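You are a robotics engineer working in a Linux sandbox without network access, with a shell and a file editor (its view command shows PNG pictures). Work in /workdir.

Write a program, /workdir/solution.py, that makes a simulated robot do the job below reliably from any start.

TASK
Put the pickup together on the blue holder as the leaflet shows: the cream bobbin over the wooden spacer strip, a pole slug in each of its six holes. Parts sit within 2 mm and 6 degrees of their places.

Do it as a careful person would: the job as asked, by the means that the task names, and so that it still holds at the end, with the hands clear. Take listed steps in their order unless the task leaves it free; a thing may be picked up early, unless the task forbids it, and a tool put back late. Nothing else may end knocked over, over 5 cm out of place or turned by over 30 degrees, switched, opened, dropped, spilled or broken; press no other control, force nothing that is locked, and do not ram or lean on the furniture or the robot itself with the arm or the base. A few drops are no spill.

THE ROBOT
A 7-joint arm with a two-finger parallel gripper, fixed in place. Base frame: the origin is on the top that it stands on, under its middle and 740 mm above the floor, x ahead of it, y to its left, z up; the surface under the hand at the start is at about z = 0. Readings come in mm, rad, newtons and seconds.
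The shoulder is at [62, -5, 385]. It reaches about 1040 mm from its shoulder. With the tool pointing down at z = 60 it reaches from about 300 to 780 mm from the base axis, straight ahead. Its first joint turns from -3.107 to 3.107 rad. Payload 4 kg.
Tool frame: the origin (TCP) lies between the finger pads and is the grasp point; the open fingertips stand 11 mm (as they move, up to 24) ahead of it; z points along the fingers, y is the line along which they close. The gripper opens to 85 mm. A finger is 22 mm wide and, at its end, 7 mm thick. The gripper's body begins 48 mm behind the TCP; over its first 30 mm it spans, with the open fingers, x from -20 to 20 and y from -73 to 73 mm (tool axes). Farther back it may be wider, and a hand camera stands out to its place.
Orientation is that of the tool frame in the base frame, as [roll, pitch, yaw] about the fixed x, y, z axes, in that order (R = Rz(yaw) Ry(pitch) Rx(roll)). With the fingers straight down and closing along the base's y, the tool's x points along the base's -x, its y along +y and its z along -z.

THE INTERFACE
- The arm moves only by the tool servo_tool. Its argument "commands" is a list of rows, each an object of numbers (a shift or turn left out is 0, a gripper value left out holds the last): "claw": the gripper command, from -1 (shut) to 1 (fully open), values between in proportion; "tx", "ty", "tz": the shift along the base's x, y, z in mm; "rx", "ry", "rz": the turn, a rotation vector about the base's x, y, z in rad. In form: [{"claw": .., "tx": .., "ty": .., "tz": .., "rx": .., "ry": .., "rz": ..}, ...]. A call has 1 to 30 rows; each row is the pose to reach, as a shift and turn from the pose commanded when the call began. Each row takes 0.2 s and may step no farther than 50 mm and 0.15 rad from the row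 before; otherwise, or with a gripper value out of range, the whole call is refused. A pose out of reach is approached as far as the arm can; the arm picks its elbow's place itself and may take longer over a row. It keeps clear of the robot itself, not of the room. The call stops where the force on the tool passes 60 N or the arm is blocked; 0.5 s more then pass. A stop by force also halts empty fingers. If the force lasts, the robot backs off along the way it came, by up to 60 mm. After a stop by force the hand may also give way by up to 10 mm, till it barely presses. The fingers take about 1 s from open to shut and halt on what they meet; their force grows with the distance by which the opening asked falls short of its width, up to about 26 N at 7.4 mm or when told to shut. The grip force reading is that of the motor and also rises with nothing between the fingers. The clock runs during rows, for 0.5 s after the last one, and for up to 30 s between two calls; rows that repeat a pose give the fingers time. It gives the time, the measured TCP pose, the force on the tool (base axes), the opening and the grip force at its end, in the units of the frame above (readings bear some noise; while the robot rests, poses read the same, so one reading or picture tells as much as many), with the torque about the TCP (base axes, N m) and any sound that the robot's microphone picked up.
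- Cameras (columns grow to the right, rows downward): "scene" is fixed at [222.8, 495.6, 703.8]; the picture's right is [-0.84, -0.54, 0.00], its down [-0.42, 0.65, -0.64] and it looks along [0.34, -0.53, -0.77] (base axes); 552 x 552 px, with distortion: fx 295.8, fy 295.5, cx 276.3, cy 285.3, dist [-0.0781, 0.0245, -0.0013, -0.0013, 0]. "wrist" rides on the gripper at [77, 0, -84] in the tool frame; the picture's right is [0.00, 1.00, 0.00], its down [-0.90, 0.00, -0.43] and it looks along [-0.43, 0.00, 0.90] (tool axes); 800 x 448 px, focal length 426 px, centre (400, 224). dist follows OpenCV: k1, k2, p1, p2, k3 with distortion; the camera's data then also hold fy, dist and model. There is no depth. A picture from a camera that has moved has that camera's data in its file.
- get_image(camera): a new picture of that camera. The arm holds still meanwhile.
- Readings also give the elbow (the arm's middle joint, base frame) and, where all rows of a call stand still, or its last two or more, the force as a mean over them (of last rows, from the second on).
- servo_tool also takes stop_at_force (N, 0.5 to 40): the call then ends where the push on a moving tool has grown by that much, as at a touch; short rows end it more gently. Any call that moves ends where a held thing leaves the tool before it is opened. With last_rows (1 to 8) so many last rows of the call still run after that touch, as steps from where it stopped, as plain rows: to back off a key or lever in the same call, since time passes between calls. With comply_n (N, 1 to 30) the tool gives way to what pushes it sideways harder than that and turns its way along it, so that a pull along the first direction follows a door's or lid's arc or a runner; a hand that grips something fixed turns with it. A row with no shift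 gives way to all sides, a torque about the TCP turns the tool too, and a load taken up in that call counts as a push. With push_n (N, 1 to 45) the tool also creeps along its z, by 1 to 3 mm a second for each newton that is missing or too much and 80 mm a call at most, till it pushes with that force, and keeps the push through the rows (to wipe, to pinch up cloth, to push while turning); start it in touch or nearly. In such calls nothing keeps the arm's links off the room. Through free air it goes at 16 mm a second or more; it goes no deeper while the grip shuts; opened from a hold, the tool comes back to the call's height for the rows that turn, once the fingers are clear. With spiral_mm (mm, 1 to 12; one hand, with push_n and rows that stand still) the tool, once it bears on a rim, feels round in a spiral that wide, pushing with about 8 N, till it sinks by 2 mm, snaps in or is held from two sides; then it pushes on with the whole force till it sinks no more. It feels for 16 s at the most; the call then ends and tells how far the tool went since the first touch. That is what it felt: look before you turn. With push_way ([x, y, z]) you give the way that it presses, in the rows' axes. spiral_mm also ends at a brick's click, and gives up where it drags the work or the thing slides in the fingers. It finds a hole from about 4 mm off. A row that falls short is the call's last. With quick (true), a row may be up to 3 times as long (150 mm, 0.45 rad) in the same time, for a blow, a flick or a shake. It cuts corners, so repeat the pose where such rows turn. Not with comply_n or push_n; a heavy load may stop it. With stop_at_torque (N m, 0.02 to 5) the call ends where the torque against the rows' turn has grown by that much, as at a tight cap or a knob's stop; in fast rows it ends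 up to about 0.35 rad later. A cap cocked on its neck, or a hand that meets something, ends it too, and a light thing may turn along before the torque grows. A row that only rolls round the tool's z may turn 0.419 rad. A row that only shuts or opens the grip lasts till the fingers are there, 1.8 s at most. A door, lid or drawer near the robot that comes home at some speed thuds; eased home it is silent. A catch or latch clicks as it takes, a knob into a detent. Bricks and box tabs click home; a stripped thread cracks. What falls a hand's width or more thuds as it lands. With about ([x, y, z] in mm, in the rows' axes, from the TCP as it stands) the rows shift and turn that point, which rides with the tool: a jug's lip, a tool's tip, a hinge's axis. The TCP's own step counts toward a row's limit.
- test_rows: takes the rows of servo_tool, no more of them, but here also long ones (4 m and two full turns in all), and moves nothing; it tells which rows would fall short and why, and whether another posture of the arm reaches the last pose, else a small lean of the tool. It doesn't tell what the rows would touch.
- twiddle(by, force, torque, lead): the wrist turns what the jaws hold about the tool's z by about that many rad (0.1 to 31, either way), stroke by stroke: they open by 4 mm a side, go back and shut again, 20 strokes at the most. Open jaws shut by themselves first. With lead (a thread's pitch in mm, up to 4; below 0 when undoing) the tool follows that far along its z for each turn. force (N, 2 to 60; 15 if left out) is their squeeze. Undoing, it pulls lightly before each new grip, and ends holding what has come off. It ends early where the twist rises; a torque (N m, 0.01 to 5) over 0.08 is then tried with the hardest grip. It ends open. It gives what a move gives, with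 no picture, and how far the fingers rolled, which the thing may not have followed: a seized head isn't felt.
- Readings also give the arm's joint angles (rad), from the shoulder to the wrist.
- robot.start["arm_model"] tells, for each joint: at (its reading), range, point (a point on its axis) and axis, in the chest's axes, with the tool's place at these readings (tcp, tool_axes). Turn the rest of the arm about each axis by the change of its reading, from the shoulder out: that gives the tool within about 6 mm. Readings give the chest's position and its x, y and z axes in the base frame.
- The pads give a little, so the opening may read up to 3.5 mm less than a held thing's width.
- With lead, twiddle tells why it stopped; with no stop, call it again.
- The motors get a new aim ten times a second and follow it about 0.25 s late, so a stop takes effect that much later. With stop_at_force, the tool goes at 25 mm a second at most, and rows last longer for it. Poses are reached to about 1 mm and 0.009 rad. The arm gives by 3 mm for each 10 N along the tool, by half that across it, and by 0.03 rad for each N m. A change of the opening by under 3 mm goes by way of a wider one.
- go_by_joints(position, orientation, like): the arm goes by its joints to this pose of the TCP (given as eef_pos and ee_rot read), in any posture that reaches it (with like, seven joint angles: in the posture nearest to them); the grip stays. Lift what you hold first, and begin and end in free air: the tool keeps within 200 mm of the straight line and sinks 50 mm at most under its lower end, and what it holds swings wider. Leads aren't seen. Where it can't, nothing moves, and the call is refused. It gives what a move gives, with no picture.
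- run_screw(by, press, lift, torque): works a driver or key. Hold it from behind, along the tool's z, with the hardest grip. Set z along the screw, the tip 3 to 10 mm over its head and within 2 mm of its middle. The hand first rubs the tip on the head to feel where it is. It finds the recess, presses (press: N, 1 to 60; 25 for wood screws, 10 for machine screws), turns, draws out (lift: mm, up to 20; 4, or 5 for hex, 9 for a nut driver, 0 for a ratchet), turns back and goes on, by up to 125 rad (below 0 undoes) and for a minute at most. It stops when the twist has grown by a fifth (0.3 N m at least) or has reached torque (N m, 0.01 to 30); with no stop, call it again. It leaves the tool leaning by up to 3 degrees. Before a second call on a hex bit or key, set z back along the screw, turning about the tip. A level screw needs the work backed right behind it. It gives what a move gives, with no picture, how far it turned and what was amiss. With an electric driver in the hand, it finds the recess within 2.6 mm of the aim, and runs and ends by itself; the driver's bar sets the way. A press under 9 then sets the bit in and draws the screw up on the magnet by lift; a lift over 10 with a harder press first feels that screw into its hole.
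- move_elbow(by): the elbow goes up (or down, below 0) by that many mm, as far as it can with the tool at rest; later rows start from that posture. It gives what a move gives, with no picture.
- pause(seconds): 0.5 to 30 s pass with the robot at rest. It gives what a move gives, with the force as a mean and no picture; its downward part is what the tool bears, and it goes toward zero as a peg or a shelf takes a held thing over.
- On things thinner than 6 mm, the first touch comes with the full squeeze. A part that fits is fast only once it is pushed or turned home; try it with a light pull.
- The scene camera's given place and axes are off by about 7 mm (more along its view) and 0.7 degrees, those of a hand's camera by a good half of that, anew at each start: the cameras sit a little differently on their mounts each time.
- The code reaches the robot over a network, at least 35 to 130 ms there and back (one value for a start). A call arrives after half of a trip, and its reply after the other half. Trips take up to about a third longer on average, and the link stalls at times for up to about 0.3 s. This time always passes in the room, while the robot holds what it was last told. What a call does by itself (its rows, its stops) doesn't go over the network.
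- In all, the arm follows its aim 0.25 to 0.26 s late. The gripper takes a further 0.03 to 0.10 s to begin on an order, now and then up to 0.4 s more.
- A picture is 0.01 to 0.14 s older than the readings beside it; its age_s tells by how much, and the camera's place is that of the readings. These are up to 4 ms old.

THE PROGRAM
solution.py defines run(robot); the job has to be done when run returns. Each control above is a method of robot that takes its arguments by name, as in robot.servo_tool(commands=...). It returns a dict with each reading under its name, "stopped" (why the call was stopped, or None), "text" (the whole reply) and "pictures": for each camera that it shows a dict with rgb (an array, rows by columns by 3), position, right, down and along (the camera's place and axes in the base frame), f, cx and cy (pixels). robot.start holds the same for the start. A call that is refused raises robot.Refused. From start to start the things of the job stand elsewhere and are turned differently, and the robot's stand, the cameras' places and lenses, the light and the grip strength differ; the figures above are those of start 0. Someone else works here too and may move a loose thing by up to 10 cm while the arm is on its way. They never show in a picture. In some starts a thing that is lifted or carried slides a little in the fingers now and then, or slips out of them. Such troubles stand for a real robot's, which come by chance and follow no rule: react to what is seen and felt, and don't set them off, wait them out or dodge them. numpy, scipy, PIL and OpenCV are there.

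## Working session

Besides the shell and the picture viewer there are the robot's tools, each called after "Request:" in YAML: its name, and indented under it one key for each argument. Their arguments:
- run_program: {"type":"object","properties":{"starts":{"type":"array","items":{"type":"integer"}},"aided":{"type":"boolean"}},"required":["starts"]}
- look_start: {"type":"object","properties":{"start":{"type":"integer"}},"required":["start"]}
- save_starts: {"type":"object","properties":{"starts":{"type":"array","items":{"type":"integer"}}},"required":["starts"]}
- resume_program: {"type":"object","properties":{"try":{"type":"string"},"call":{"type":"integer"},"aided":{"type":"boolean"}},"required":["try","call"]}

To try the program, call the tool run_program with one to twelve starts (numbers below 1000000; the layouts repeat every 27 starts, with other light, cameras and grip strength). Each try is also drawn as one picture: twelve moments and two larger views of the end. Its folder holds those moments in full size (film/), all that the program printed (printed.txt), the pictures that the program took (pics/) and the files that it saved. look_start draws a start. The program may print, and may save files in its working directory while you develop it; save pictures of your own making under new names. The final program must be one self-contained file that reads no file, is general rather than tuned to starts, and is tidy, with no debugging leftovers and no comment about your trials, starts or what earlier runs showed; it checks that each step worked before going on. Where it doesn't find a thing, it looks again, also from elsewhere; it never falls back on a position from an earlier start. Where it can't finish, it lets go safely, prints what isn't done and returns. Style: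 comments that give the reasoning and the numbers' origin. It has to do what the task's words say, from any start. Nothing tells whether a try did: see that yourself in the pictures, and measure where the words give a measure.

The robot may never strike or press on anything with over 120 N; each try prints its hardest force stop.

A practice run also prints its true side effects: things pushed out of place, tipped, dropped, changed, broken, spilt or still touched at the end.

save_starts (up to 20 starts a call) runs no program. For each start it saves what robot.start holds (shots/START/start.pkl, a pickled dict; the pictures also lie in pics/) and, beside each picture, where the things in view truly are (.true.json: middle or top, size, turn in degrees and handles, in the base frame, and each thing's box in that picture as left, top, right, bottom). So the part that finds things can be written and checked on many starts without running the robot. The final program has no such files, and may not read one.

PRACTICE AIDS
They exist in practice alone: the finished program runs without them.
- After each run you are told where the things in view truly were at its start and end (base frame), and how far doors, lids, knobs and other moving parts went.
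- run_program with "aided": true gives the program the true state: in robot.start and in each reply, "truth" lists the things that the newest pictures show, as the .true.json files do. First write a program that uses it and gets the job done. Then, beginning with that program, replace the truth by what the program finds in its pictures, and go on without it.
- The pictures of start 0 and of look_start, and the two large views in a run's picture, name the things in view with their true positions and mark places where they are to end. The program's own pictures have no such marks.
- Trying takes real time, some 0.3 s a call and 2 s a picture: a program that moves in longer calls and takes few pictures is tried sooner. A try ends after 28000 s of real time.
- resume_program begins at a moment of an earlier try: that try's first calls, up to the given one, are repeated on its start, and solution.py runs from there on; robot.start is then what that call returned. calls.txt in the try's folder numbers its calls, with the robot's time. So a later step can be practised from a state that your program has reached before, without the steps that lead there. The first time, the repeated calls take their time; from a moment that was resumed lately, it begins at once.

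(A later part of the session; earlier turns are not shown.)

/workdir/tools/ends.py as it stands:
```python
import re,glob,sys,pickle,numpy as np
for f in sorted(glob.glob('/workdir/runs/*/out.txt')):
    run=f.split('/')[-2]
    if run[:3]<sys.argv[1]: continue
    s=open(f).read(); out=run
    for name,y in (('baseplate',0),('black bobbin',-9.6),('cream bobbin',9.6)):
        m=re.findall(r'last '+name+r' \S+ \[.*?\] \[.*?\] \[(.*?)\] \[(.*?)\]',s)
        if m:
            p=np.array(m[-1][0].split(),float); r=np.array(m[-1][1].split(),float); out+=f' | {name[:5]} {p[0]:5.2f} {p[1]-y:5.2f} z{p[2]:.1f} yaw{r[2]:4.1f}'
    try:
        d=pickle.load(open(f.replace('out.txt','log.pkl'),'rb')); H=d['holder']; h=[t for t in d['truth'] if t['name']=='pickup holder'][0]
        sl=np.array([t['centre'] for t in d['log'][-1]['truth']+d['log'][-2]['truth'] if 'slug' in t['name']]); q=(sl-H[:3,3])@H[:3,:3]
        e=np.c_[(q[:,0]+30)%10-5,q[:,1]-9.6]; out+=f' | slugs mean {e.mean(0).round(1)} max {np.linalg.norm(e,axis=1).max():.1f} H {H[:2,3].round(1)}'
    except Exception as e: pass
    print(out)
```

Request:
run_program:
  starts: [117,118,119,120,121,122,123,124,125]
  aided: true

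```text
start 117: the program ran to its end; ended at 521 s after 503 calls; force stops 0; side effects: none; picture: runs/033_start117/film.png
truly, at the start (base frame, mm): pickup baseplate middle [742.0, -120.0, 20.0], turned 135.0 degrees; bar magnet middle [723.0, -214.0, 14.0], turned 115.0 degrees; spacer strip middle [665.0, -197.0, 19.0], turned 135.0 degrees; black bobbin middle [584.0, -203.0, 6.0], turned -43.0 degrees; cream bobbin middle [513.0, 2.0, 15.0], turned 177.0 degrees; pole slug middle [658.0, -120.0, 16.0], turned 81.0 degrees; pole slug middle [403.0, -11.0, 7.0], turned 150.0 degrees; pole slug middle [764.0, -88.0, 16.0], turned 178.0 degrees; pole slug middle [476.0, 194.0, 7.0], turned -116.0 degrees; pole slug middle [453.0, 169.0, 7.0], turned -154.0 degrees; knob box middle [463.0, -110.0, 11.0], turned 131.0 degrees; tailpiece middle [502.0, -233.0, 7.0], turned 132.0 degrees; string box middle [408.0, -165.0, 9.0], turned 138.0 degrees; saddle bridge middle [547.0, -278.0, 7.0], turned 138.0 degrees; thumbwheel middle [403.0, -318.0, 25.0], turned 135.0 degrees; pickup holder middle [612.0, -53.0, 20.0], turned 135.0 degrees
truly, at the end (base frame, mm): pickup baseplate middle [612.0, -53.0, 36.0], turned 135.0 degrees; black bobbin middle [619.0, -46.0, 45.0], turned -45.0 degrees; cream bobbin middle [605.0, -60.0, 44.0], turned 135.0 degrees; pole slug middle [602.0, -57.0, 45.0], turned 95.0 degrees; pole slug middle [588.0, -42.0, 45.0], turned -9.0 degrees; pole slug middle [616.0, -71.0, 45.0], turned 104.0 degrees; pole slug middle [623.0, -78.0, 45.0], turned 150.0 degrees; pole slug middle [595.0, -50.0, 45.0], turned -178.0 degrees; pole slug middle [609.0, -64.0, 45.0], turned 102.0 degrees; pickup holder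 middle [612.0, -53.0, 20.0], turned 135.0 degrees; pickup parts board middle [612.0, -53.0, 9.0], turned 135.0 degrees; knob box middle [463.0, -110.0, 11.0], turned 131.0 degrees; string box middle [408.0, -165.0, 9.0], turned 138.0 degrees; tailpiece middle [502.0, -233.0, 7.0], turned 132.0 degrees; saddle bridge middle [547.0, -278.0, 7.0], turned 138.0 degrees; green mailer left inner wall middle [333.0, -85.0, 2.0], turned to -0.0 degrees (shut 90.0, open 0.0)
truly, parts that move: green mailer left front ear turns from 90 (shut) to 0 (open) degrees: -0 at the start, -0 to -0 on the way, -0 at the end; green mailer left inner wall turns from 90 (shut) to 0 (open) degrees: -0 at the start, -0 to -0 on the way, -0 at the end; green mailer left wall top turns from 90 (shut) to 0 (open) degrees: -0 at the start, -0 to -0 on the way, -0 at the end; green mailer left outer wall turns from 90 (shut) to 0 (open) degrees: -0 at the start, -0 to -0 on the way, -0 at the end; green mailer left back ear turns from 90 (shut) to 0 (open) degrees: 0 at the start, 0 to 0 on the way, 0 at the end; green mailer front wall turns from 90 (shut) to 0 (open) degrees: 0 at the start, 0 to 0 on the way, 0 at the end; green mailer back wall turns from 90 (shut) to 0 (open) degrees: -0 at the start, -0 to -0 on the way, -0 at the end; green mailer right front ear turns from 90 (shut) to 0 (open) degrees: -0 at the start, -0 to -0 on the way, -0 at the end
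The pickup is put together.
t 1010 cpu 68 calls 503

start 118: the program ran to its end; ended at 550 s after 510 calls; force stops 0; side effects: none; picture: runs/033_start118/film.png
truly, at the start (base frame, mm): pickup baseplate middle [654.0, 455.0, 20.0], turned 158.0 degrees; bar magnet middle [396.0, 363.0, 11.0], turned 4.0 degrees; spacer strip middle [660.0, 331.0, 19.0], turned -180.0 degrees; black bobbin middle [450.0, 479.0, 15.0], turned -72.0 degrees; cream bobbin middle [254.0, 432.0, 6.0], turned -84.0 degrees; pole slug middle [663.0, 253.0, 7.0], turned 41.0 degrees; pole slug middle [643.0, 403.0, 16.0], turned -48.0 degrees; pole slug middle [564.0, 472.0, 16.0], turned 50.0 degrees; pole slug middle [638.0, 312.0, 16.0], turned -109.0 degrees; knob box middle [455.0, 250.0, 11.0], turned 176.0 degrees; tailpiece middle [570.0, 190.0, 7.0], turned 177.0 degrees; string box middle [455.0, 172.0, 9.0], turned -177.0 degrees; pickup holder middle [520.0, 395.0, 20.0], turned -180.0 degrees; saddle bridge middle [633.0, 190.0, 7.0], turned -177.0 degrees; pickup parts board middle [520.0, 395.0, 9.0], turned -180.0 degrees; pick tin middle [455.0, 96.0, 9.0], turned 178.0 degrees
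truly, at the end (base frame, mm): pickup baseplate middle [520.0, 395.0, 36.0], turned -180.0 degrees; black bobbin middle [520.0, 405.0, 45.0], turned 0.0 degrees; cream bobbin middle [521.0, 385.0, 44.0], turned 0.0 degrees; pole slug middle [526.0, 385.0, 45.0], turned 21.0 degrees; pole slug middle [496.0, 385.0, 45.0], turned -41.0 degrees; pole slug middle [516.0, 385.0, 45.0], turned -72.0 degrees; pole slug middle [546.0, 385.0, 45.0], turned 34.0 degrees; pole slug middle [506.0, 385.0, 45.0], turned -164.0 degrees; pole slug middle [536.0, 385.0, 45.0], turned 10.0 degrees; knob box middle [455.0, 250.0, 11.0], turned 176.0 degrees; pickup holder middle [520.0, 395.0, 20.0], turned 180.0 degrees; pickup parts board middle [520.0, 395.0, 9.0], turned 180.0 degrees; string box middle [455.0, 172.0, 9.0], turned -177.0 degrees; tailpiece middle [570.0, 190.0, 7.0], turned 177.0 degrees; green mailer left inner wall middle [346.0, 175.0, 2.0], turned to -0.0 degrees (shut 90.0, open 0.0); saddle bridge middle [633.0, 190.0, 7.0], turned -177.0 degrees
truly, parts that move: green mailer left front ear turns from 90 (shut) to 0 (open) degrees: -0 at the start, -0 to -0 on the way, -0 at the end; green mailer left inner wall turns from 90 (shut) to 0 (open) degrees: -0 at the start, -0 to -0 on the way, -0 at the end; green mailer left wall top turns from 90 (shut) to 0 (open) degrees: -0 at the start, -0 to -0 on the way, -0 at the end; green mailer left outer wall turns from 90 (shut) to 0 (open) degrees: -0 at the start, -0 to -0 on the way, -0 at the end; green mailer left back ear turns from 90 (shut) to 0 (open) degrees: 0 at the start, 0 to 0 on the way, 0 at the end; green mailer front wall turns from 90 (shut) to 0 (open) degrees: 0 at the start, 0 to 0 on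 the way, 0 at the end; green mailer back wall turns from 90 (shut) to 0 (open) degrees: -0 at the start, -0 to -0 on the way, -0 at the end; green mailer right front ear turns from 90 (shut) to 0 (open) degrees: -0 at the start, -0 to -0 on the way, -0 at the end
The pickup is put together.
t 1016 cpu 80 calls 510

start 119: the program ran to its end; ended at 1064 s after 879 calls; force stops 0; side effects: none; picture: runs/033_start119/film.png
truly, at the start (base frame, mm): pickup baseplate middle [617.0, 403.0, 20.0], turned -89.0 degrees; bar magnet middle [306.0, 267.0, 2.0], turned 96.0 degrees; spacer strip middle [610.0, 331.0, 19.0], turned 180.0 degrees; black bobbin middle [188.0, 456.0, 6.0], turned -140.0 degrees; cream bobbin middle [477.0, 467.0, 15.0], turned 36.0 degrees; pole slug middle [603.0, 256.0, 7.0], turned 124.0 degrees; pole slug middle [470.0, 247.0, 7.0], turned 42.0 degrees; pole slug middle [252.0, 452.0, 2.0], turned 90.0 degrees; pole slug middle [503.0, 313.0, 16.0], turned 66.0 degrees; pole slug middle [302.0, 498.0, 7.0], turned -62.0 degrees; pickup holder middle [470.0, 395.0, 20.0], turned 180.0 degrees; pickup parts board middle [470.0, 395.0, 9.0], turned 180.0 degrees; knob box middle [405.0, 250.0, 11.0], turned 176.0 degrees; green mailer left front ear middle [217.0, 256.0, 2.0], turned to -0.0 degrees (shut 90.0, open 0.0); green mailer left inner wall middle [296.0, 175.0, 2.0], turned to -0.0 degrees (shut 90.0, open 0.0); string box middle [405.0, 172.0, 9.0], turned -177.0 degrees
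truly, at the end (base frame, mm): pickup baseplate middle [470.0, 395.0, 36.0], turned -180.0 degrees; black bobbin middle [470.0, 405.0, 45.0], turned -179.0 degrees; cream bobbin middle [470.0, 386.0, 44.0], turned 1.0 degrees; pole slug middle [485.0, 386.0, 45.0], turned 116.0 degrees; pole slug middle [475.0, 385.0, 45.0], turned 42.0 degrees; pole slug middle [445.0, 385.0, 45.0], turned -107.0 degrees; pole slug middle [496.0, 386.0, 45.0], turned 58.0 degrees; pole slug middle [465.0, 386.0, 45.0], turned 14.0 degrees; pole slug middle [455.0, 386.0, 45.0], turned 52.0 degrees; pickup holder middle [470.0, 395.0, 20.0], turned -180.0 degrees; pickup parts board middle [470.0, 395.0, 9.0], turned -180.0 degrees; knob box middle [405.0, 250.0, 11.0], turned 176.0 degrees; string box middle [405.0, 172.0, 9.0], turned -177.0 degrees; tailpiece middle [520.0, 190.0, 7.0], turned 177.0 degrees; green mailer left inner wall middle [296.0, 175.0, 2.0], turned to -0.0 degrees (shut 90.0, open 0.0); green mailer left front ear middle [217.0, 256.0, 2.0], turned to -0.0 degrees (shut 90.0, open 0.0)
truly, parts that move: green mailer left front ear turns from 90 (shut) to 0 (open) degrees: -0 at the start, -0 to -0 on the way, -0 at the end; green mailer left inner wall turns from 90 (shut) to 0 (open) degrees: -0 at the start, -0 to -0 on the way, -0 at the end; green mailer left wall top turns from 90 (shut) to 0 (open) degrees: -0 at the start, -0 to -0 on the way, -0 at the end; green mailer left outer wall turns from 90 (shut) to 0 (open) degrees: -0 at the start, -0 to -0 on the way, -0 at the end; green mailer left back ear turns from 90 (shut) to 0 (open) degrees: 0 at the start, 0 to 0 on the way, 0 at the end; green mailer front wall turns from 90 (shut) to 0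 (open) degrees: 0 at the start, 0 to 0 on the way, 0 at the end; green mailer back wall turns from 90 (shut) to 0 (open) degrees: -0 at the start, -0 to -0 on the way, -0 at the end; green mailer right front ear turns from 90 (shut) to 0 (open) degrees: -0 at the start, -0 to -0 on the way, -0 at the end
baseplate: stopped in row 7: the held thing left the tool; the commanded pose is now the measured one
baseplate: it wasn't found
baseplate: it wasn't found
magnet: stopped in row 10: the held thing left the tool; the commanded pose is now the measured one
The pickup is put together.
t 1555 cpu 178 calls 879

start 120: the program ran to its end; ended at 591 s after 567 calls; force stops 0; side effects: none; picture: runs/033_start120/film.png
truly, at the start (base frame, mm): pickup baseplate middle [583.0, 477.0, 16.0], turned -69.0 degrees; bar magnet middle [311.0, 262.0, 2.0], turned 55.0 degrees; spacer strip middle [610.0, 331.0, 19.0], turned 180.0 degrees; black bobbin middle [180.0, 350.0, 6.0], turned 180.0 degrees; cream bobbin middle [470.0, 331.0, 15.0], turned 180.0 degrees; pole slug middle [701.0, 508.0, 7.0], turned 162.0 degrees; pole slug middle [352.0, 479.0, 16.0], turned 91.0 degrees; pole slug middle [452.0, 500.0, 2.0], turned 12.0 degrees; pole slug middle [314.0, 345.0, 16.0], turned 82.0 degrees; pole slug middle [460.0, 295.0, 7.0], turned -11.0 degrees; pole slug middle [420.0, 509.0, 7.0], turned 162.0 degrees; pickup holder middle [470.0, 395.0, 20.0], turned 180.0 degrees; pickup parts board middle [470.0, 395.0, 9.0], turned 180.0 degrees; knob box middle [405.0, 250.0, 11.0], turned 176.0 degrees; green mailer left front ear middle [217.0, 256.0, 2.0], turned to -0.0 degrees (shut 90.0, open 0.0); string box middle [405.0, 172.0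, 9.0], turned -177.0 degrees
truly, at the end (base frame, mm): pickup baseplate middle [470.0, 395.0, 36.0], turned 179.0 degrees; black bobbin middle [470.0, 405.0, 45.0], turned 179.0 degrees; cream bobbin middle [470.0, 385.0, 44.0], turned 179.0 degrees; pole slug middle [495.0, 385.0, 45.0], turned -166.0 degrees; pole slug middle [485.0, 385.0, 45.0], turned 37.0 degrees; pole slug middle [445.0, 385.0, 45.0], turned 134.0 degrees; pole slug middle [465.0, 385.0, 45.0], turned 12.0 degrees; pole slug middle [455.0, 385.0, 45.0], turned -109.0 degrees; pole slug middle [475.0, 385.0, 45.0], turned 64.0 degrees; knob box middle [405.0, 250.0, 11.0], turned 176.0 degrees; pickup holder middle [470.0, 395.0, 20.0], turned -180.0 degrees; pickup parts board middle [470.0, 395.0, 9.0], turned 180.0 degrees; string box middle [405.0, 172.0, 9.0], turned -177.0 degrees; tailpiece middle [520.0, 190.0, 7.0], turned 177.0 degrees; green mailer left inner wall middle [296.0, 175.0, 2.0], turned to -0.0 degrees (shut 90.0, open 0.0); green mailer left wall top middle [263.0, 175.0, 2.0], turned to -0.0 degrees (shut 90.0, open 0.0)
truly, parts that move: green mailer left front ear turns from 90 (shut) to 0 (open) degrees: -0 at the start, -0 to -0 on the way, -0 at the end; green mailer left inner wall turns from 90 (shut) to 0 (open) degrees: -0 at the start, -0 to -0 on the way, -0 at the end; green mailer left wall top turns from 90 (shut) to 0 (open) degrees: -0 at the start, -0 to -0 on the way, -0 at the end; green mailer left outer wall turns from 90 (shut) to 0 (open) degrees: -0 at the start, -0 to -0 on the way, -0 at the end; green mailer left back ear turns from 90 (shut) to 0 (open) degrees: 0 at the start, 0 to 0 on the way, 0 at the end; green mailer front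 wall turns from 90 (shut) to 0 (open) degrees: 0 at the start, 0 to 0 on the way, 0 at the end; green mailer back wall turns from 90 (shut) to 0 (open) degrees: -0 at the start, -0 to -0 on the way, -0 at the end; green mailer right front ear turns from 90 (shut) to 0 (open) degrees: -0 at the start, -0 to -0 on the way, -0 at the end
Not in place: black bobbin.
t 1124 cpu 85 calls 567

start 121: the program ran to its end; ended at 550 s after 486 calls; force stops 0; side effects: none; picture: runs/033_start121/film.png
truly, at the start (base frame, mm): pickup baseplate middle [609.0, 480.0, 16.0], turned 72.0 degrees; bar magnet middle [550.0, 233.0, 2.0], turned -102.0 degrees; spacer strip middle [610.0, 331.0, 19.0], turned 180.0 degrees; black bobbin middle [409.0, 488.0, 14.0], turned -106.0 degrees; cream bobbin middle [583.0, 401.0, 15.0], turned 4.0 degrees; pole slug middle [304.0, 272.0, 7.0], turned -76.0 degrees; pole slug middle [330.0, 384.0, 16.0], turned -160.0 degrees; pole slug middle [456.0, 473.0, 16.0], turned 75.0 degrees; pole slug middle [336.0, 508.0, 7.0], turned -92.0 degrees; pole slug middle [362.0, 316.0, 16.0], turned 125.0 degrees; green mailer front wall middle [100.0, 257.0, 2.0], turned to 0.0 degrees (shut 90.0, open 0.0); green mailer left front ear middle [217.0, 256.0, 2.0], turned to -0.0 degrees (shut 90.0, open 0.0)
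truly, at the end (base frame, mm): pickup baseplate middle [470.0, 395.0, 36.0], turned -180.0 degrees; black bobbin middle [470.0, 405.0, 45.0], turned 180.0 degrees; cream bobbin middle [470.0, 385.0, 44.0], turned 0.0 degrees; pole slug middle [445.0, 385.0, 45.0], turned -128.0 degrees; pole slug middle [485.0, 386.0, 45.0], turned 105.0 degrees; pole slug middle [465.0, 385.0, 45.0], turned 33.0 degrees; pole slug middle [475.0, 385.0, 45.0], turned -135.0 degrees; pole slug middle [455.0, 385.0, 45.0], turned 165.0 degrees; pole slug middle [495.0, 385.0, 45.0], turned 75.0 degrees; knob box middle [405.0, 250.0, 11.0], turned 176.0 degrees; pickup holder middle [470.0, 395.0, 20.0], turned -180.0 degrees; pickup parts board middle [470.0, 395.0, 9.0], turned -180.0 degrees; string box middle [405.0, 172.0, 9.0], turned -177.0 degrees; tailpiece middle [520.0, 190.0, 7.0], turned 177.0 degrees; green mailer left inner wall middle [296.0, 175.0, 2.0], turned to -0.0 degrees (shut 90.0, open 0.0); saddle bridge middle [583.0, 190.0, 7.0], turned -177.0 degrees
truly, parts that move: green mailer front wall turns from 90 (shut) to 0 (open) degrees: 0 at the start, 0 to 0 on the way, 0 at the end; green mailer left front ear turns from 90 (shut) to 0 (open) degrees: -0 at the start, -0 to -0 on the way, -0 at the end; green mailer left inner wall turns from 90 (shut) to 0 (open) degrees: -0 at the start, -0 to -0 on the way, -0 at the end; green mailer left wall top turns from 90 (shut) to 0 (open) degrees: -0 at the start, -0 to -0 on the way, -0 at the end; green mailer left outer wall turns from 90 (shut) to 0 (open) degrees: -0 at the start, -0 to -0 on the way, -0 at the end; green mailer left back ear turns from 90 (shut) to 0 (open) degrees: 0 at the start, 0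 to 0 on the way, 0 at the end; green mailer back wall turns from 90 (shut) to 0 (open) degrees: -0 at the start, -0 to -0 on the way, -0 at the end; green mailer right front ear turns from 90 (shut) to 0 (open) degrees: -0 at the start, -0 to -0 on the way, -0 at the end
The pickup is put together.
t 975 cpu 65 calls 486

start 122: the program ran to its end; ended at 708 s after 602 calls; force stops 0; side effects: none; picture: runs/033_start122/film.png
truly, at the start (base frame, mm): pickup baseplate middle [736.0, -186.0, 17.0], turned -42.0 degrees; bar magnet middle [574.0, -211.0, 2.0], turned -84.0 degrees; black bobbin middle [373.0, 125.0, 6.0], turned 129.0 degrees; cream bobbin middle [400.0, -39.0, 6.0], turned 119.0 degrees; pole slug middle [451.0, 170.0, 7.0], turned -145.0 degrees; pole slug middle [445.0, -30.0, 7.0], turned 151.0 degrees; pole slug middle [464.0, 187.0, 7.0], turned 140.0 degrees; pole slug middle [658.0, 13.0, 16.0], turned -5.0 degrees; pole slug middle [397.0, 24.0, 7.0], turned -130.0 degrees; green mailer front wall middle [252.0, 111.0, 2.0], turned to 0.0 degrees (shut 90.0, open 0.0); green mailer left front ear middle [334.0, 27.0, 2.0], turned to -0.0 degrees (shut 90.0, open 0.0)
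truly, at the end (base frame, mm): pickup baseplate middle [612.0, -53.0, 36.0], turned 135.0 degrees; black bobbin middle [619.0, -46.0, 45.0], turned 135.0 degrees; cream bobbin middle [606.0, -60.0, 45.0], turned 135.0 degrees; pole slug middle [602.0, -57.0, 45.0], turned 161.0 degrees; pole slug middle [609.0, -64.0, 45.0], turned 50.0 degrees; pole slug middle [595.0, -50.0, 45.0], turned 47.0 degrees; pole slug middle [616.0, -71.0, 45.0], turned -94.0 degrees; pole slug middle [623.0, -78.0, 45.0], turned -120.0 degrees; pole slug middle [588.0, -43.0, 45.0], turned 147.0 degrees; pickup holder middle [612.0, -53.0, 20.0], turned 135.0 degrees; pickup parts board middle [612.0, -53.0, 9.0], turned 135.0 degrees; knob box middle [463.0, -109.0, 11.0], turned 131.0 degrees; string box middle [408.0, -165.0, 9.0], turned 138.0 degrees; tailpiece middle [502.0, -233.0, 7.0], turned 132.0 degrees; saddle bridge middle [547.0, -278.0, 7.0], turned 138.0 degrees; green mailer left inner wall middle [333.0, -85.0, 2.0], turned to -0.0 degrees (shut 90.0, open 0.0)
truly, parts that move: green mailer front wall turns from 90 (shut) to 0 (open) degrees: 0 at the start, 0 to 0 on the way, 0 at the end; green mailer left front ear turns from 90 (shut) to 0 (open) degrees: -0 at the start, -0 to -0 on the way, -0 at the end; green mailer left inner wall turns from 90 (shut) to 0 (open) degrees: -0 at the start, -0 to -0 on the way, -0 at the end; green mailer left wall top turns from 90 (shut) to 0 (open) degrees: -0 at the start, -0 to -0 on the way, -0 at the end; green mailer left outer wall turns from 90 (shut) to 0 (open) degrees: -0 at the start, -0 to -0 on the way, -0 at the end; green mailer left back ear turns from 90 (shut) to 0 (open) degrees: 0 at the start, 0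 to 0 on the way, 0 at the end; green mailer back wall turns from 90 (shut) to 0 (open) degrees: -0 at the start, -0 to -0 on the way, -0 at the end; green mailer right front ear turns from 90 (shut) to 0 (open) degrees: -0 at the start, -0 to -0 on the way, -0 at the end
pole slug: stopped in row 3: the held thing left the tool; the commanded pose is now the measured one
The pickup is put together.
t 1304 cpu 166 calls 602

start 123: the program ran to its end; ended at 840 s after 764 calls; force stops 0; side effects: none; picture: runs/033_start123/film.png
truly, at the start (base frame, mm): pickup baseplate middle [593.0, 418.0, 20.0], turned -126.0 degrees; bar magnet middle [519.0, 490.0, 6.0], turned -2.0 degrees; spacer strip middle [610.0, 331.0, 19.0], turned 180.0 degrees; black bobbin middle [309.0, 313.0, 15.0], turned -160.0 degrees; cream bobbin middle [506.0, 300.0, 14.0], turned -35.0 degrees; pole slug middle [628.0, 506.0, 7.0], turned -131.0 degrees; pole slug middle [568.0, 515.0, 7.0], turned 25.0 degrees; pole slug middle [416.0, 292.0, 7.0], turned -163.0 degrees; string box middle [405.0, 172.0, 9.0], turned -177.0 degrees; pick tin middle [405.0, 96.0, 9.0], turned 178.0 degrees; knob box middle [405.0, 250.0, 11.0], turned 176.0 degrees; thumbwheel middle [510.0, 60.0, 25.0], turned 180.0 degrees; tailpiece middle [520.0, 190.0, 7.0], turned 177.0 degrees; thumbwheel middle [510.0, 20.0, 25.0], turned 180.0 degrees; green mailer left inner wall middle [296.0, 175.0, 2.0], turned to -0.0 degrees (shut 90.0, open 0.0); saddle bridge middle [583.0, 190.0, 7.0], turned -177.0 degrees
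truly, at the end (base frame, mm): pickup baseplate middle [470.0, 396.0, 36.0], turned -180.0 degrees; black bobbin middle [469.0, 405.0, 45.0], turned -180.0 degrees; cream bobbin middle [470.0, 386.0, 44.0], turned 0.0 degrees; pole slug middle [495.0, 386.0, 45.0], turned -49.0 degrees; pole slug middle [455.0, 386.0, 45.0], turned -16.0 degrees; pole slug middle [465.0, 386.0, 45.0], turned 45.0 degrees; pole slug middle [485.0, 386.0, 45.0], turned 52.0 degrees; pole slug middle [475.0, 386.0, 45.0], turned 104.0 degrees; pole slug middle [445.0, 386.0, 45.0], turned -41.0 degrees; knob box middle [405.0, 250.0, 11.0], turned 176.0 degrees; pickup holder middle [470.0, 395.0, 20.0], turned 180.0 degrees; pickup parts board middle [470.0, 395.0, 9.0], turned 180.0 degrees; string box middle [405.0, 172.0, 9.0], turned -177.0 degrees; tailpiece middle [520.0, 190.0, 7.0], turned 177.0 degrees; green mailer left inner wall middle [296.0, 175.0, 2.0], turned to -0.0 degrees (shut 90.0, open 0.0); pick tin middle [405.0, 96.0, 9.0], turned 178.0 degrees
truly, parts that move: green mailer left inner wall turns from 90 (shut) to 0 (open) degrees: -0 at the start, -0 to -0 on the way, -0 at the end; green mailer left front ear turns from 90 (shut) to 0 (open) degrees: -0 at the start, -0 to -0 on the way, -0 at the end; green mailer left wall top turns from 90 (shut) to 0 (open) degrees: -0 at the start, -0 to -0 on the way, -0 at the end; green mailer left outer wall turns from 90 (shut) to 0 (open) degrees: -0 at the start, -0 to -0 on the way, -0 at the end; green mailer left back ear turns from 90 (shut) to 0 (open) degrees: 0 at the start, 0 to 0 on the way, 0 at the end; green mailer front wall turns from 90 (shut) to 0 (open) degrees: 0 at the start, 0 to 0 on the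 way, 0 at the end; green mailer back wall turns from 90 (shut) to 0 (open) degrees: -0 at the start, -0 to -0 on the way, -0 at the end; green mailer right front ear turns from 90 (shut) to 0 (open) degrees: -0 at the start, -0 to -0 on the way, -0 at the end
magnet: it wasn't found
The pickup is put together.
t 1314 cpu 119 calls 764

start 124: the program ran to its end; ended at 576 s after 527 calls; force stops 0; side effects: none; picture: runs/033_start124/film.png
truly, at the start (base frame, mm): pickup baseplate middle [565.0, 498.0, 11.0], turned -180.0 degrees; bar magnet middle [512.0, 248.0, 2.0], turned -75.0 degrees; spacer strip middle [660.0, 331.0, 19.0], turned -180.0 degrees; black bobbin middle [658.0, 442.0, 15.0], turned 168.0 degrees; cream bobbin middle [358.0, 491.0, 13.0], turned -162.0 degrees; pole slug middle [614.0, 307.0, 16.0], turned -5.0 degrees; pole slug middle [566.0, 265.0, 7.0], turned 41.0 degrees; thumbwheel middle [560.0, 20.0, 25.0], turned 180.0 degrees; thumbwheel middle [560.0, 60.0, 25.0], turned 180.0 degrees; switch tip middle [560.0, -20.0, 23.0], turned -180.0 degrees; thumbwheel block middle [560.0, 20.0, 15.0], turned -180.0 degrees; dome knob middle [633.0, 32.0, 9.0], turned -180.0 degrees; dome knob middle [633.0, -26.0, 9.0], turned -180.0 degrees; dome knob middle [633.0, 90.0, 9.0], turned -180.0 degrees; pick tin middle [455.0, 96.0, 9.0], turned 178.0 degrees; string box middle [455.0, 172.0, 9.0], turned -177.0 degrees
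truly, at the end (base frame, mm): pickup baseplate middle [521.0, 395.0, 36.0], turned 180.0 degrees; black bobbin middle [521.0, 405.0, 45.0], turned 180.0 degrees; cream bobbin middle [521.0, 386.0, 45.0], turned -1.0 degrees; pole slug middle [525.0, 386.0, 45.0], turned -53.0 degrees; pole slug middle [515.0, 386.0, 45.0], turned 74.0 degrees; pole slug middle [545.0, 386.0, 45.0], turned 46.0 degrees; pole slug middle [496.0, 386.0, 45.0], turned -41.0 degrees; pole slug middle [505.0, 386.0, 45.0], turned -75.0 degrees; pole slug middle [535.0, 385.0, 45.0], turned -73.0 degrees; knob box middle [455.0, 250.0, 11.0], turned 176.0 degrees; pickup holder middle [520.0, 395.0, 20.0], turned -180.0 degrees; pickup parts board middle [520.0, 395.0, 9.0], turned -180.0 degrees; string box middle [455.0, 172.0, 9.0], turned -177.0 degrees; tailpiece middle [570.0, 190.0, 7.0], turned 177.0 degrees; green mailer left inner wall middle [346.0, 175.0, 2.0], turned to -0.0 degrees (shut 90.0, open 0.0); pick tin middle [455.0, 96.0, 9.0], turned 178.0 degrees
truly, parts that move: green mailer left front ear turns from 90 (shut) to 0 (open) degrees: -0 at the start, -0 to -0 on the way, -0 at the end; green mailer left inner wall turns from 90 (shut) to 0 (open) degrees: -0 at the start, -0 to -0 on the way, -0 at the end; green mailer left wall top turns from 90 (shut) to 0 (open) degrees: -0 at the start, -0 to -0 on the way, -0 at the end; green mailer left outer wall turns from 90 (shut) to 0 (open) degrees: -0 at the start, -0 to -0 on the way, -0 at the end; green mailer left back ear turns from 90 (shut) to 0 (open) degrees: 0 at the start, 0 to 0 on the way, 0 at the end; green mailer front wall turns from 90 (shut) to 0 (open) degrees: 0 at the start, 0 to 0 on the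 way, 0 at the end; green mailer back wall turns from 90 (shut) to 0 (open) degrees: -0 at the start, -0 to -0 on the way, -0 at the end; green mailer right front ear turns from 90 (shut) to 0 (open) degrees: -0 at the start, -0 to -0 on the way, -0 at the end
The pickup is put together.
t 1036 cpu 67 calls 527

start 125: the program ran to its end; ended at 931 s after 775 calls; force stops 0; side effects: none; picture: runs/033_start125/film.png
truly, at the start (base frame, mm): pickup baseplate middle [618.0, -202.0, 11.0], turned 132.0 degrees; bar magnet middle [745.0, -52.0, 10.0], turned -171.0 degrees; spacer strip middle [665.0, -197.0, 19.0], turned 135.0 degrees; black bobbin middle [530.0, -85.0, 15.0], turned 142.0 degrees; cream bobbin middle [395.0, 38.0, 11.0], turned 48.0 degrees; pole slug middle [480.0, -181.0, 7.0], turned -112.0 degrees; thumbwheel middle [375.0, -346.0, 25.0], turned 135.0 degrees; switch tip middle [347.0, -375.0, 23.0], turned 135.0 degrees; thumbwheel middle [403.0, -318.0, 25.0], turned 135.0 degrees; thumbwheel block middle [375.0, -346.0, 15.0], turned 135.0 degrees; dome knob middle [394.0, -430.0, 9.0], turned 135.0 degrees; pick tin middle [354.0, -218.0, 9.0], turned 133.0 degrees; dome knob middle [435.0, -389.0, 9.0], turned 135.0 degrees; dome knob middle [476.0, -348.0, 9.0], turned 135.0 degrees; string box middle [408.0, -165.0, 9.0], turned 138.0 degrees; tailpiece middle [502.0, -233.0, 7.0], turned 132.0 degrees
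truly, at the end (base frame, mm): pickup baseplate middle [612.0, -53.0, 36.0], turned 135.0 degrees; black bobbin middle [619.0, -46.0, 45.0], turned 135.0 degrees; cream bobbin middle [605.0, -60.0, 44.0], turned 134.0 degrees; pole slug middle [623.0, -78.0, 45.0], turned 131.0 degrees; pole slug middle [609.0, -64.0, 45.0], turned -37.0 degrees; pole slug middle [588.0, -42.0, 45.0], turned -110.0 degrees; pole slug middle [602.0, -57.0, 45.0], turned 70.0 degrees; pole slug middle [616.0, -71.0, 45.0], turned 0.0 degrees; pole slug middle [595.0, -50.0, 45.0], turned 178.0 degrees; pickup holder middle [612.0, -53.0, 20.0], turned 135.0 degrees; pickup parts board middle [612.0, -53.0, 9.0], turned 135.0 degrees; knob box middle [463.0, -109.0, 11.0], turned 131.0 degrees; string box middle [408.0, -165.0, 9.0], turned 138.0 degrees; tailpiece middle [502.0, -233.0, 7.0], turned 132.0 degrees; saddle bridge middle [547.0, -278.0, 7.0], turned 138.0 degrees; green mailer left inner wall middle [333.0, -85.0, 2.0], turned to -0.0 degrees (shut 90.0, open 0.0)
truly, parts that move: green mailer left front ear turns from 90 (shut) to 0 (open) degrees: -0 at the start, -0 to -0 on the way, -0 at the end; green mailer left inner wall turns from 90 (shut) to 0 (open) degrees: -0 at the start, -0 to -0 on the way, -0 at the end; green mailer left wall top turns from 90 (shut) to 0 (open) degrees: -0 at the start, -0 to -0 on the way, -0 at the end; green mailer left outer wall turns from 90 (shut) to 0 (open) degrees: -0 at the start, -0 to -0 on the way, -0 at the end; green mailer left back ear turns from 90 (shut) to 0 (open) degrees: 0 at the start, 0 to 0 on the way, 0 at the end; green mailer front wall turns from 90 (shut) to 0 (open) degrees: 0 at the start, 0 to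 0 on the way, 0 at the end; green mailer back wall turns from 90 (shut) to 0 (open) degrees: -0 at the start, -0 to -0 on the way, -0 at the end; green mailer right front ear turns from 90 (shut) to 0 (open) degrees: -0 at the start, -0 to -0 on the way, -0 at the end
cream bobbin: it wasn't found
cream bobbin: it wasn't found
The pickup is put together.
t 1508 cpu 133 calls 775
```

```bash
cd /workdir; python3 tools/ends.py 033; grep -h "centre" runs/033_*/out.txt | head -70; tail -8 runs/033_start120/out.txt
```

```text
033_start117 | basep -0.02 -0.02 z16.0 yaw 0.1 | black -0.38  0.37 z30.5 yaw-0.1 | cream -0.35 -0.05 z29.8 yaw-0.1 | slugs mean [-0.3  0.3] max 0.7 H [612.3 -53.2]
033_start118 | basep -0.28  0.39 z16.3 yaw 0.3 | black -0.14 -0.31 z29.7 yaw 0.3 | cream -1.01  0.06 z30.0 yaw 0.2 | slugs mean [-1.   0.1] max 1.0 H [520.  394.7]
033_start119 | basep  0.02 -0.27 z16.0 yaw 0.4 | black  0.08 -0.30 z29.4 yaw 0.6 | cream -0.14 -0.43 z29.8 yaw 0.6 | slugs mean [-0.1 -0.2] max 1.0 H [470.1 395.1]
033_start120 | basep  0.14  0.31 z17.1 yaw-0.5 | black -0.61 -0.66 z30.7 yaw-0.5 | cream  0.03  0.47 z30.0 yaw-0.7 | slugs mean [0.1 0.2] max 0.3 H [470.1 394.8]
033_start121 | basep  0.41  0.02 z16.6 yaw 0.1 | black  0.33 -0.11 z30.1 yaw-0.3 | cream  0.21  0.17 z30.1 yaw-0.1 | slugs mean [0.  0.5] max 0.7 H [470.  395.3]
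033_start122 | basep -0.38  0.01 z15.6 yaw 0.1 | black -0.41 -0.48 z29.3 yaw 0.0 | cream -0.82 -0.71 z29.7 yaw-0.0 | slugs mean [-0.4 -0.1] max 0.6 H [612.  -53.5]
033_start123 | basep -0.09 -0.83 z17.0 yaw-0.1 | black  0.34 -0.84 z30.0 yaw 0.2 | cream -0.25 -0.62 z30.3 yaw-0.0 | slugs mean [-0.1 -0.8] max 0.8 H [469.9 394.8]
033_start124 | basep -0.17  0.35 z16.9 yaw-0.5 | black -0.52  0.24 z30.7 yaw-0.2 | cream -0.31 -0.27 z30.9 yaw-0.7 | slugs mean [0.3 0.1] max 1.0 H [520.5 395.5]
033_start125 | basep -0.90  0.11 z16.2 yaw-0.2 | black -0.56 -0.43 z29.5 yaw-0.2 | cream -0.58 -0.26 z29.8 yaw-0.7 | slugs mean [-0.9  0.3] max 1.2 H [611.8 -52.7]
  centre [0.   0.52]
  centred [0.42 0.62] False
  centre [-0.49  1.16]
  centred [0.41 0.27] False
  centre [-0.29 -0.92]
  centred [ 0.26 -0.45] False
  centre [ 1.02 -0.87]
  centred [0.44 0.03] False
  centre [0.43 0.67]
  centred [0.01 0.12] False
  centre [0.32 0.11]
  centre [-0.1  -1.04]
  centred [ 0.91 -0.42] False
  centre [-0.17 -0.65]
  centred [0.97 0.25] False
  centre [-0.2  -0.04]
  centre [-0.45 -0.61]
  centred [ 0.38 -0.74] False
  centre [-0.14  0.67]
  centred [0.35 0.41] False
  centre [-0.07  0.58]
  centred [0.36 0.46] False
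  centre [0.21 0.03]
  centre [0.27 0.08]
  centre [-0.14  0.22]
  centre [-0.83 -0.01]
  centred [-0.17 -0.5 ] False
  centre [-0.27 -0.11]
  centre [-0.64  0.82]
  centred [0.34 0.04] False
  centre [-0.38  0.57]
  centred [-0.04  0.74] False
  centre [ 0.23 -0.66]
  centred [ 0.34 -0.84] False
  centre [0.07 1.18]
  centred [ 0.38 -0.44] False
  centre [ 0.74 -0.03]
  centred [ 0.73 -0.52] False
  centre [-0.24  0.71]
  centred [ 0.48 -0.19] False
  centre [ 0.74 -0.38]
  centred [0.09 0.24] False
  centre [-0.25 -0.57]
  centred [-0.46 -0.49] False
  centre [-0.39 -0.63]
  centred [0.24 0.46] True
  centre [0.23 0.64]
  centred [0.25 0.57] False
  centre [ 0.22 -0.09]
  centre [ 0.02 -0.51]
  centred [0.11 0.23] False
  centre [0.3  0.43]
  centred [0.29 0.38] False
  centre [ 0.09 -0.08]
  centre [0.01 0.39]
  centre [0.22 1.3 ]
  centred [-0.01  0.19] True
  centre [-0.1   0.58]
  centred [-0.01  0.26] False
  centre [-0.16 -0.2 ]
  centre [-0.58 -0.26]
  centred [-0.28 -0.31] False
  centre [0.42 0.4 ]
  centred [0.37 0.69] False
  centre [1.08 0.11]
  centred [-0.2  -0.21] False
  centre [ 0.67 -0.31]
  centred [ 0.8  -0.09] False
  centre [ 0.15 -0.73]
  centred [ 0.09 -0.9 ] False
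  refit pole slug 0.52>1.00 moved [0. 0. 0.] lean 0.0 T:[-0.2  0.1 -0.7] tilt 180
  miss [ 0. -0.  0.] [ 0. -0.  0.]
  base 0.74 [ 0.12 -0.11 -0.  ] [ 0.  -0.   0.1]
  last baseplate 0.57 [ 0.21 -0.87  1.03] [-1.9 -0.6 -0.2] [ 0.14  0.31 17.05] [-1.9 -0.6 -0.5]
  last black bobbin 0.32 [ 0.03 -2.2   0.73] [-9.4  0.3 -0.2] [ -0.61 -10.26  30.74] [-9.4  0.3 -0.5]
  last cream bobbin 0.72 [-0.   -0.05 -0.03] [-0.3 -0.   0. ] [ 0.03 10.07 29.98] [-0.3 -0.  -0.7]
Not in place: black bobbin.
t 1124 cpu 85 calls 567
```

```bash
cd /workdir && for s in 119 123 125; do echo "--- $s"; grep -n -E "==|search|refit|wasn't|stopped|STOP|drag" runs/033_start$s/out.txt | cut -c1-190 | awk '/== pole slug/{exit} {print}'; done
```

```text
--- 119
2:== baseplate call 58 t 64
3:  refit baseplate 0.73>0.63 moved [-0.  -0.3  0.1] lean 0.0 T:[ 0.1 -0.   0.5] tilt 0
9:  STOP 75 servo_tool stopped in row 7: the held thing left the tool; the commanded pose is now the measured one [579. 402.  87.]
10:baseplate: stopped in row 7: the held thing left the tool; the commanded pose is now the measured one
11:== baseplate call 77 t 121
13:  refit baseplate 0.00>0.07 moved [-3.1 -0.2 25.1] lean 180.0 T:[133.8   5.7 -16.6] tilt 34
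14:  search 6 []
15:  search 18 []
16:  search 28 []
17:baseplate: it wasn't found
18:== baseplate call 193 t 277
20:  refit baseplate 0.00>0.09 moved [-1.1  0.1 23.7] lean 180.0 T:[135.7   6.1 -15.3] tilt 34
21:  search 18 []
22:  search 28 []
23:baseplate: it wasn't found
24:== baseplate call 291 t 403
26:  refit baseplate 0.00>0.07 moved [-2.   0.1 24.8] lean 180.0 T:[134.8   6.2 -16.4] tilt 34
27:  search 18 [(array([611., 401.,  17.]), np.float64(0.53))]
28:  refit baseplate 0.53>0.37 moved [0.2 0.  0. ] lean 35.9 T:[-0.2 -0.3  0.3] tilt 34
37:== baseplate call 358 t 506
38:  refit baseplate 0.37>0.53 moved [ 0.1  0.2 -0.1] lean 0.0 T:[-0.7 -0.5  0.5] tilt 0
49:== baseplate call 391 t 550
51:  refit baseplate 0.53>0.62 moved [ 0.6 -0.2  0. ] lean 0.0 T:[-0.7 -0.2  0.5] tilt 0
53:== spacer strip call 399 t 556
54:  refit spacer strip 0.77>0.77 moved [ 0.1  0.3 -0.5] lean 0.0 T:[-0.   0.1  0.5] tilt 0
65:== spacer strip call 428 t 583
67:  refit spacer strip 0.77>0.78 moved [-0.2 -0.3 -0. ] lean 0.0 T:[ 0.1 -0.1  0.5] tilt 0
69:== magnet call 435 t 589
70:  refit magnet 0.82>0.83 moved [ 0.1 -0.1 -0.5] lean 0.0 T:[-0.3  0.2  0. ] tilt 0
76:  STOP 454 servo_tool stopped in row 10: the held thing left the tool; the commanded pose is now the measured on [376. 321.  87.]
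77:magnet: stopped in row 10: the held thing left the tool; the commanded pose is now the measured one
78:== magnet call 456 t 617
80:  refit magnet 0.00>0.14 moved [-0.4 -0.1  0.4] lean 0.0 T:[-143.2 -110.7  -29.9] tilt 11
81:  search 6 [(array([327., 285.,   7.]), np.float64(0.75))]
82:  refit magnet 0.75>0.67 moved [-0.3  0.   0.1] lean 10.2 T:[-0.1 -0.5 -0.2] tilt 11
91:== magnet call 501 t 671
92:  refit magnet 0.67>0.83 moved [-0.2 -0.3  0. ] lean 0.0 T:[-0.5 -0.2  0.5] tilt 0
103:== magnet call 533 t 698
105:  refit magnet 0.83>0.65 moved [-0.1  0.2  0.3] lean 0.0 T:[ 0.2 -0.4  0.2] tilt 0
107:  drag [ 0.3  1.1 -0. ] True
109:== black bobbin call 545 t 712
110:  refit black bobbin 0.76>0.69 moved [-0.3 -0.2 -0.1] lean 0.0 T:[-0.1 -0.4 -0.5] tilt 0
121:== black bobbin call 576 t 746
123:  refit black bobbin 0.69>0.55 moved [-0.   0.1 -0.1] lean 0.0 T:[-0.7  0.4  0.1] tilt 0
125:== cream bobbin call 583 t 751
126:  refit cream bobbin 0.79>0.60 moved [-0.2 -0.3 -0.3] lean 0.0 T:[-0.3 -0.1  0.5] tilt 0
137:== cream bobbin call 612 t 784
139:  refit cream bobbin 0.60>0.54 moved [ 0.2  0.6 -0.4] lean 2.2 T:[-0.3 -0.1 -0.1] tilt 0
--- 123
2:== baseplate call 59 t 65
3:  refit baseplate 0.65>0.70 moved [ 0.2 -0.4 -0.5] lean 0.0 T:[ 0.2 -0.1  0.5] tilt 0
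14:== baseplate call 90 t 143
16:  refit baseplate 0.70>0.57 moved [0.5 0.3 0.7] lean 1.6 T:[ 0.7  0.1 -0.2] tilt 0
18:== spacer strip call 98 t 148
19:  refit spacer strip 0.79>0.79 moved [ 0.3  0.1 -0.8] lean 0.0 T:[0.2 0.1 0.5] tilt 0
30:== spacer strip call 127 t 176
32:  refit spacer strip 0.79>0.77 moved [-0.1 -0.3  0. ] lean 0.0 T:[0.3 0.5 0.4] tilt 0
34:== magnet call 135 t 182
35:  refit magnet 0.39>0.00 moved [ 0.  -0.6  0.1] lean 90.0 T:[-289.9   14.8  -12.4] tilt 60
36:  search 3 []
37:  search 18 [(array([735., 450.,   5.]), np.float64(0.33))]
38:  refit magnet 0.33>0.15 moved [-0.2  0.1  4.4] lean 19.4 T:[-214.6   39.9   -2.9] tilt 60
39:  search 18 []
40:  search 28 []
41:magnet: it wasn't found
42:== magnet call 243 t 315
44:  refit magnet 0.00>0.17 moved [ 0.6 -0.5  1.3] lean 12.3 T:[ 49.9  94.7 -31.8] tilt 60
45:  search 18 []
46:  search 28 [(array([519., 488.,   2.]), np.float64(0.32))]
47:  refit magnet 0.32>0.53 moved [ 0.1 -0.2  0.2] lean 19.7 T:[-0.3  1.7  3.8] tilt 60
56:== magnet call 368 t 453
57:  refit magnet 0.53>0.24 moved [ 0.2 -6.2 -2.1] lean 75.2 T:[0.3 0.6 8.1] tilt 90
58:  search 6 [(array([568., 438.,  15.]), np.float64(0.57))]
59:  refit magnet 0.57>0.62 moved [-0.1 -0.9 -0.2] lean 90.0 T:[-0.3  0.2  0.5] tilt 90
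68:== magnet call 412 t 508
69:  refit magnet 0.62>0.66 moved [-0.4  1.3  1.3] lean 177.1 T:[ 0.3  0.2 -0.5] tilt 180
80:== magnet call 444 t 537
82:  refit magnet 0.66>0.59 moved [0.  0.5 0.1] lean 180.0 T:[-0.2 -0.6  0.6] tilt 180
84:  drag [ 1.2 -1.3  0. ] True
86:== black bobbin call 456 t 548
87:  refit black bobbin 0.73>0.74 moved [ 0.1 -0.1 -0.3] lean 0.0 T:[ 0.2  0.2 -0. ] tilt 0
98:== black bobbin call 487 t 578
100:  refit black bobbin 0.74>0.69 moved [-0.2 -0.3 -0.1] lean 0.0 T:[ 0.4 -0.1  0.1] tilt 0
102:== cream bobbin call 494 t 583
103:  refit cream bobbin 0.79>0.60 moved [ 0.2 -0.6  0.3] lean 18.0 T:[-0.2 -0.1  0.1] tilt 18
114:== cream bobbin call 523 t 613
116:  refit cream bobbin 0.60>0.67 moved [-0.3  0.3 -0.1] lean 0.0 T:[-0.4 -0.2  0.5] tilt 0
--- 125
2:== baseplate call 58 t 72
3:  refit baseplate 0.69>0.58 moved [ 0.   0.1 -0.2] lean 2.8 T:[ 0.1 -0.6 -0.1] tilt 3
14:== baseplate call 88 t 138
16:  refit baseplate 0.58>0.59 moved [ 0.1 -0.2  0. ] lean 0.0 T:[-0.4 -0.2  0.3] tilt 0
18:== spacer strip call 96 t 146
19:  refit spacer strip 0.74>0.71 moved [ 0.  -0.2 -0.3] lean 0.0 T:[-0.6 -0.1  0.3] tilt 0
30:== spacer strip call 125 t 177
32:  refit spacer strip 0.71>0.77 moved [-0.6 -0.5  0. ] lean 0.0 T:[-0.4  0.6  0.3] tilt 0
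34:== magnet call 133 t 184
35:  refit magnet 0.77>0.80 moved [-0.1 -0.4 -0.5] lean 20.9 T:[ 0.5 -0.6  0.7] tilt 17
49:== magnet call 173 t 222
51:  refit magnet 0.80>0.52 moved [-0.2 -1.3  1.7] lean 0.0 T:[-0.  -0.5 -0.4] tilt 23
53:  drag [-1.8 -1.5  0. ] True
55:== magnet call 186 t 241
57:  refit magnet 0.52>0.59 moved [-0.2 -0.1  0.3] lean 0.0 T:[ 0.2 -0.3 -1.7] tilt 0
59:  drag [ 1.   0.8 -0. ] True
61:== black bobbin call 199 t 265
62:  refit black bobbin 0.74>0.75 moved [-0.3  0.3 -0.4] lean 0.0 T:[ 0.2  0.6 -0.2] tilt 0
73:== black bobbin call 230 t 301
75:  refit black bobbin 0.75>0.56 moved [ 0.1 -0.3 -0.1] lean 0.0 T:[ 0.2  0.4 -0.1] tilt 0
77:== cream bobbin call 237 t 306
78:  search 18 [(array([395.,  38.,  11.]), np.float64(0.4))]
79:  refit cream bobbin 0.40>0.31 moved [ 0.1 -0.5 -0.1] lean 40.2 T:[0.2 0.4 0.5] tilt 41
80:  search 18 []
81:  search 28 []
82:cream bobbin: it wasn't found
83:== cream bobbin call 344 t 441
85:  refit cream bobbin 0.00>0.10 moved [  0.1  -3.7 -15.3] lean 8.1 T:[-213.6   93.7  -18.3] tilt 41
86:  search 18 [(array([395.,  38.,  10.]), np.float64(0.45))]
87:  refit cream bobbin 0.45>0.28 moved [0.1 0.2 0.2] lean 40.4 T:[0.2 0.4 0.2] tilt 41
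88:  search 18 []
89:  search 28 []
90:cream bobbin: it wasn't found
91:== cream bobbin call 448 t 567
93:  refit cream bobbin 0.00>0.10 moved [  0.3  -2.3 -13. ] lean 16.2 T:[-213.1   94.3  -20.5] tilt 41
95:  search 18 [(array([395.,  38.,  11.]), np.float64(0.52))]
96:  refit cream bobbin 0.52>0.39 moved [0.1 0.4 0.2] lean 40.8 T:[-0.   0.5  0.1] tilt 41
107:== cream bobbin call 523 t 668
109:  refit cream bobbin 0.39>0.71 moved [ 0.6 -0.  -0. ] lean 0.0 T:[-0.1 -0.2  0.3] tilt 0
```

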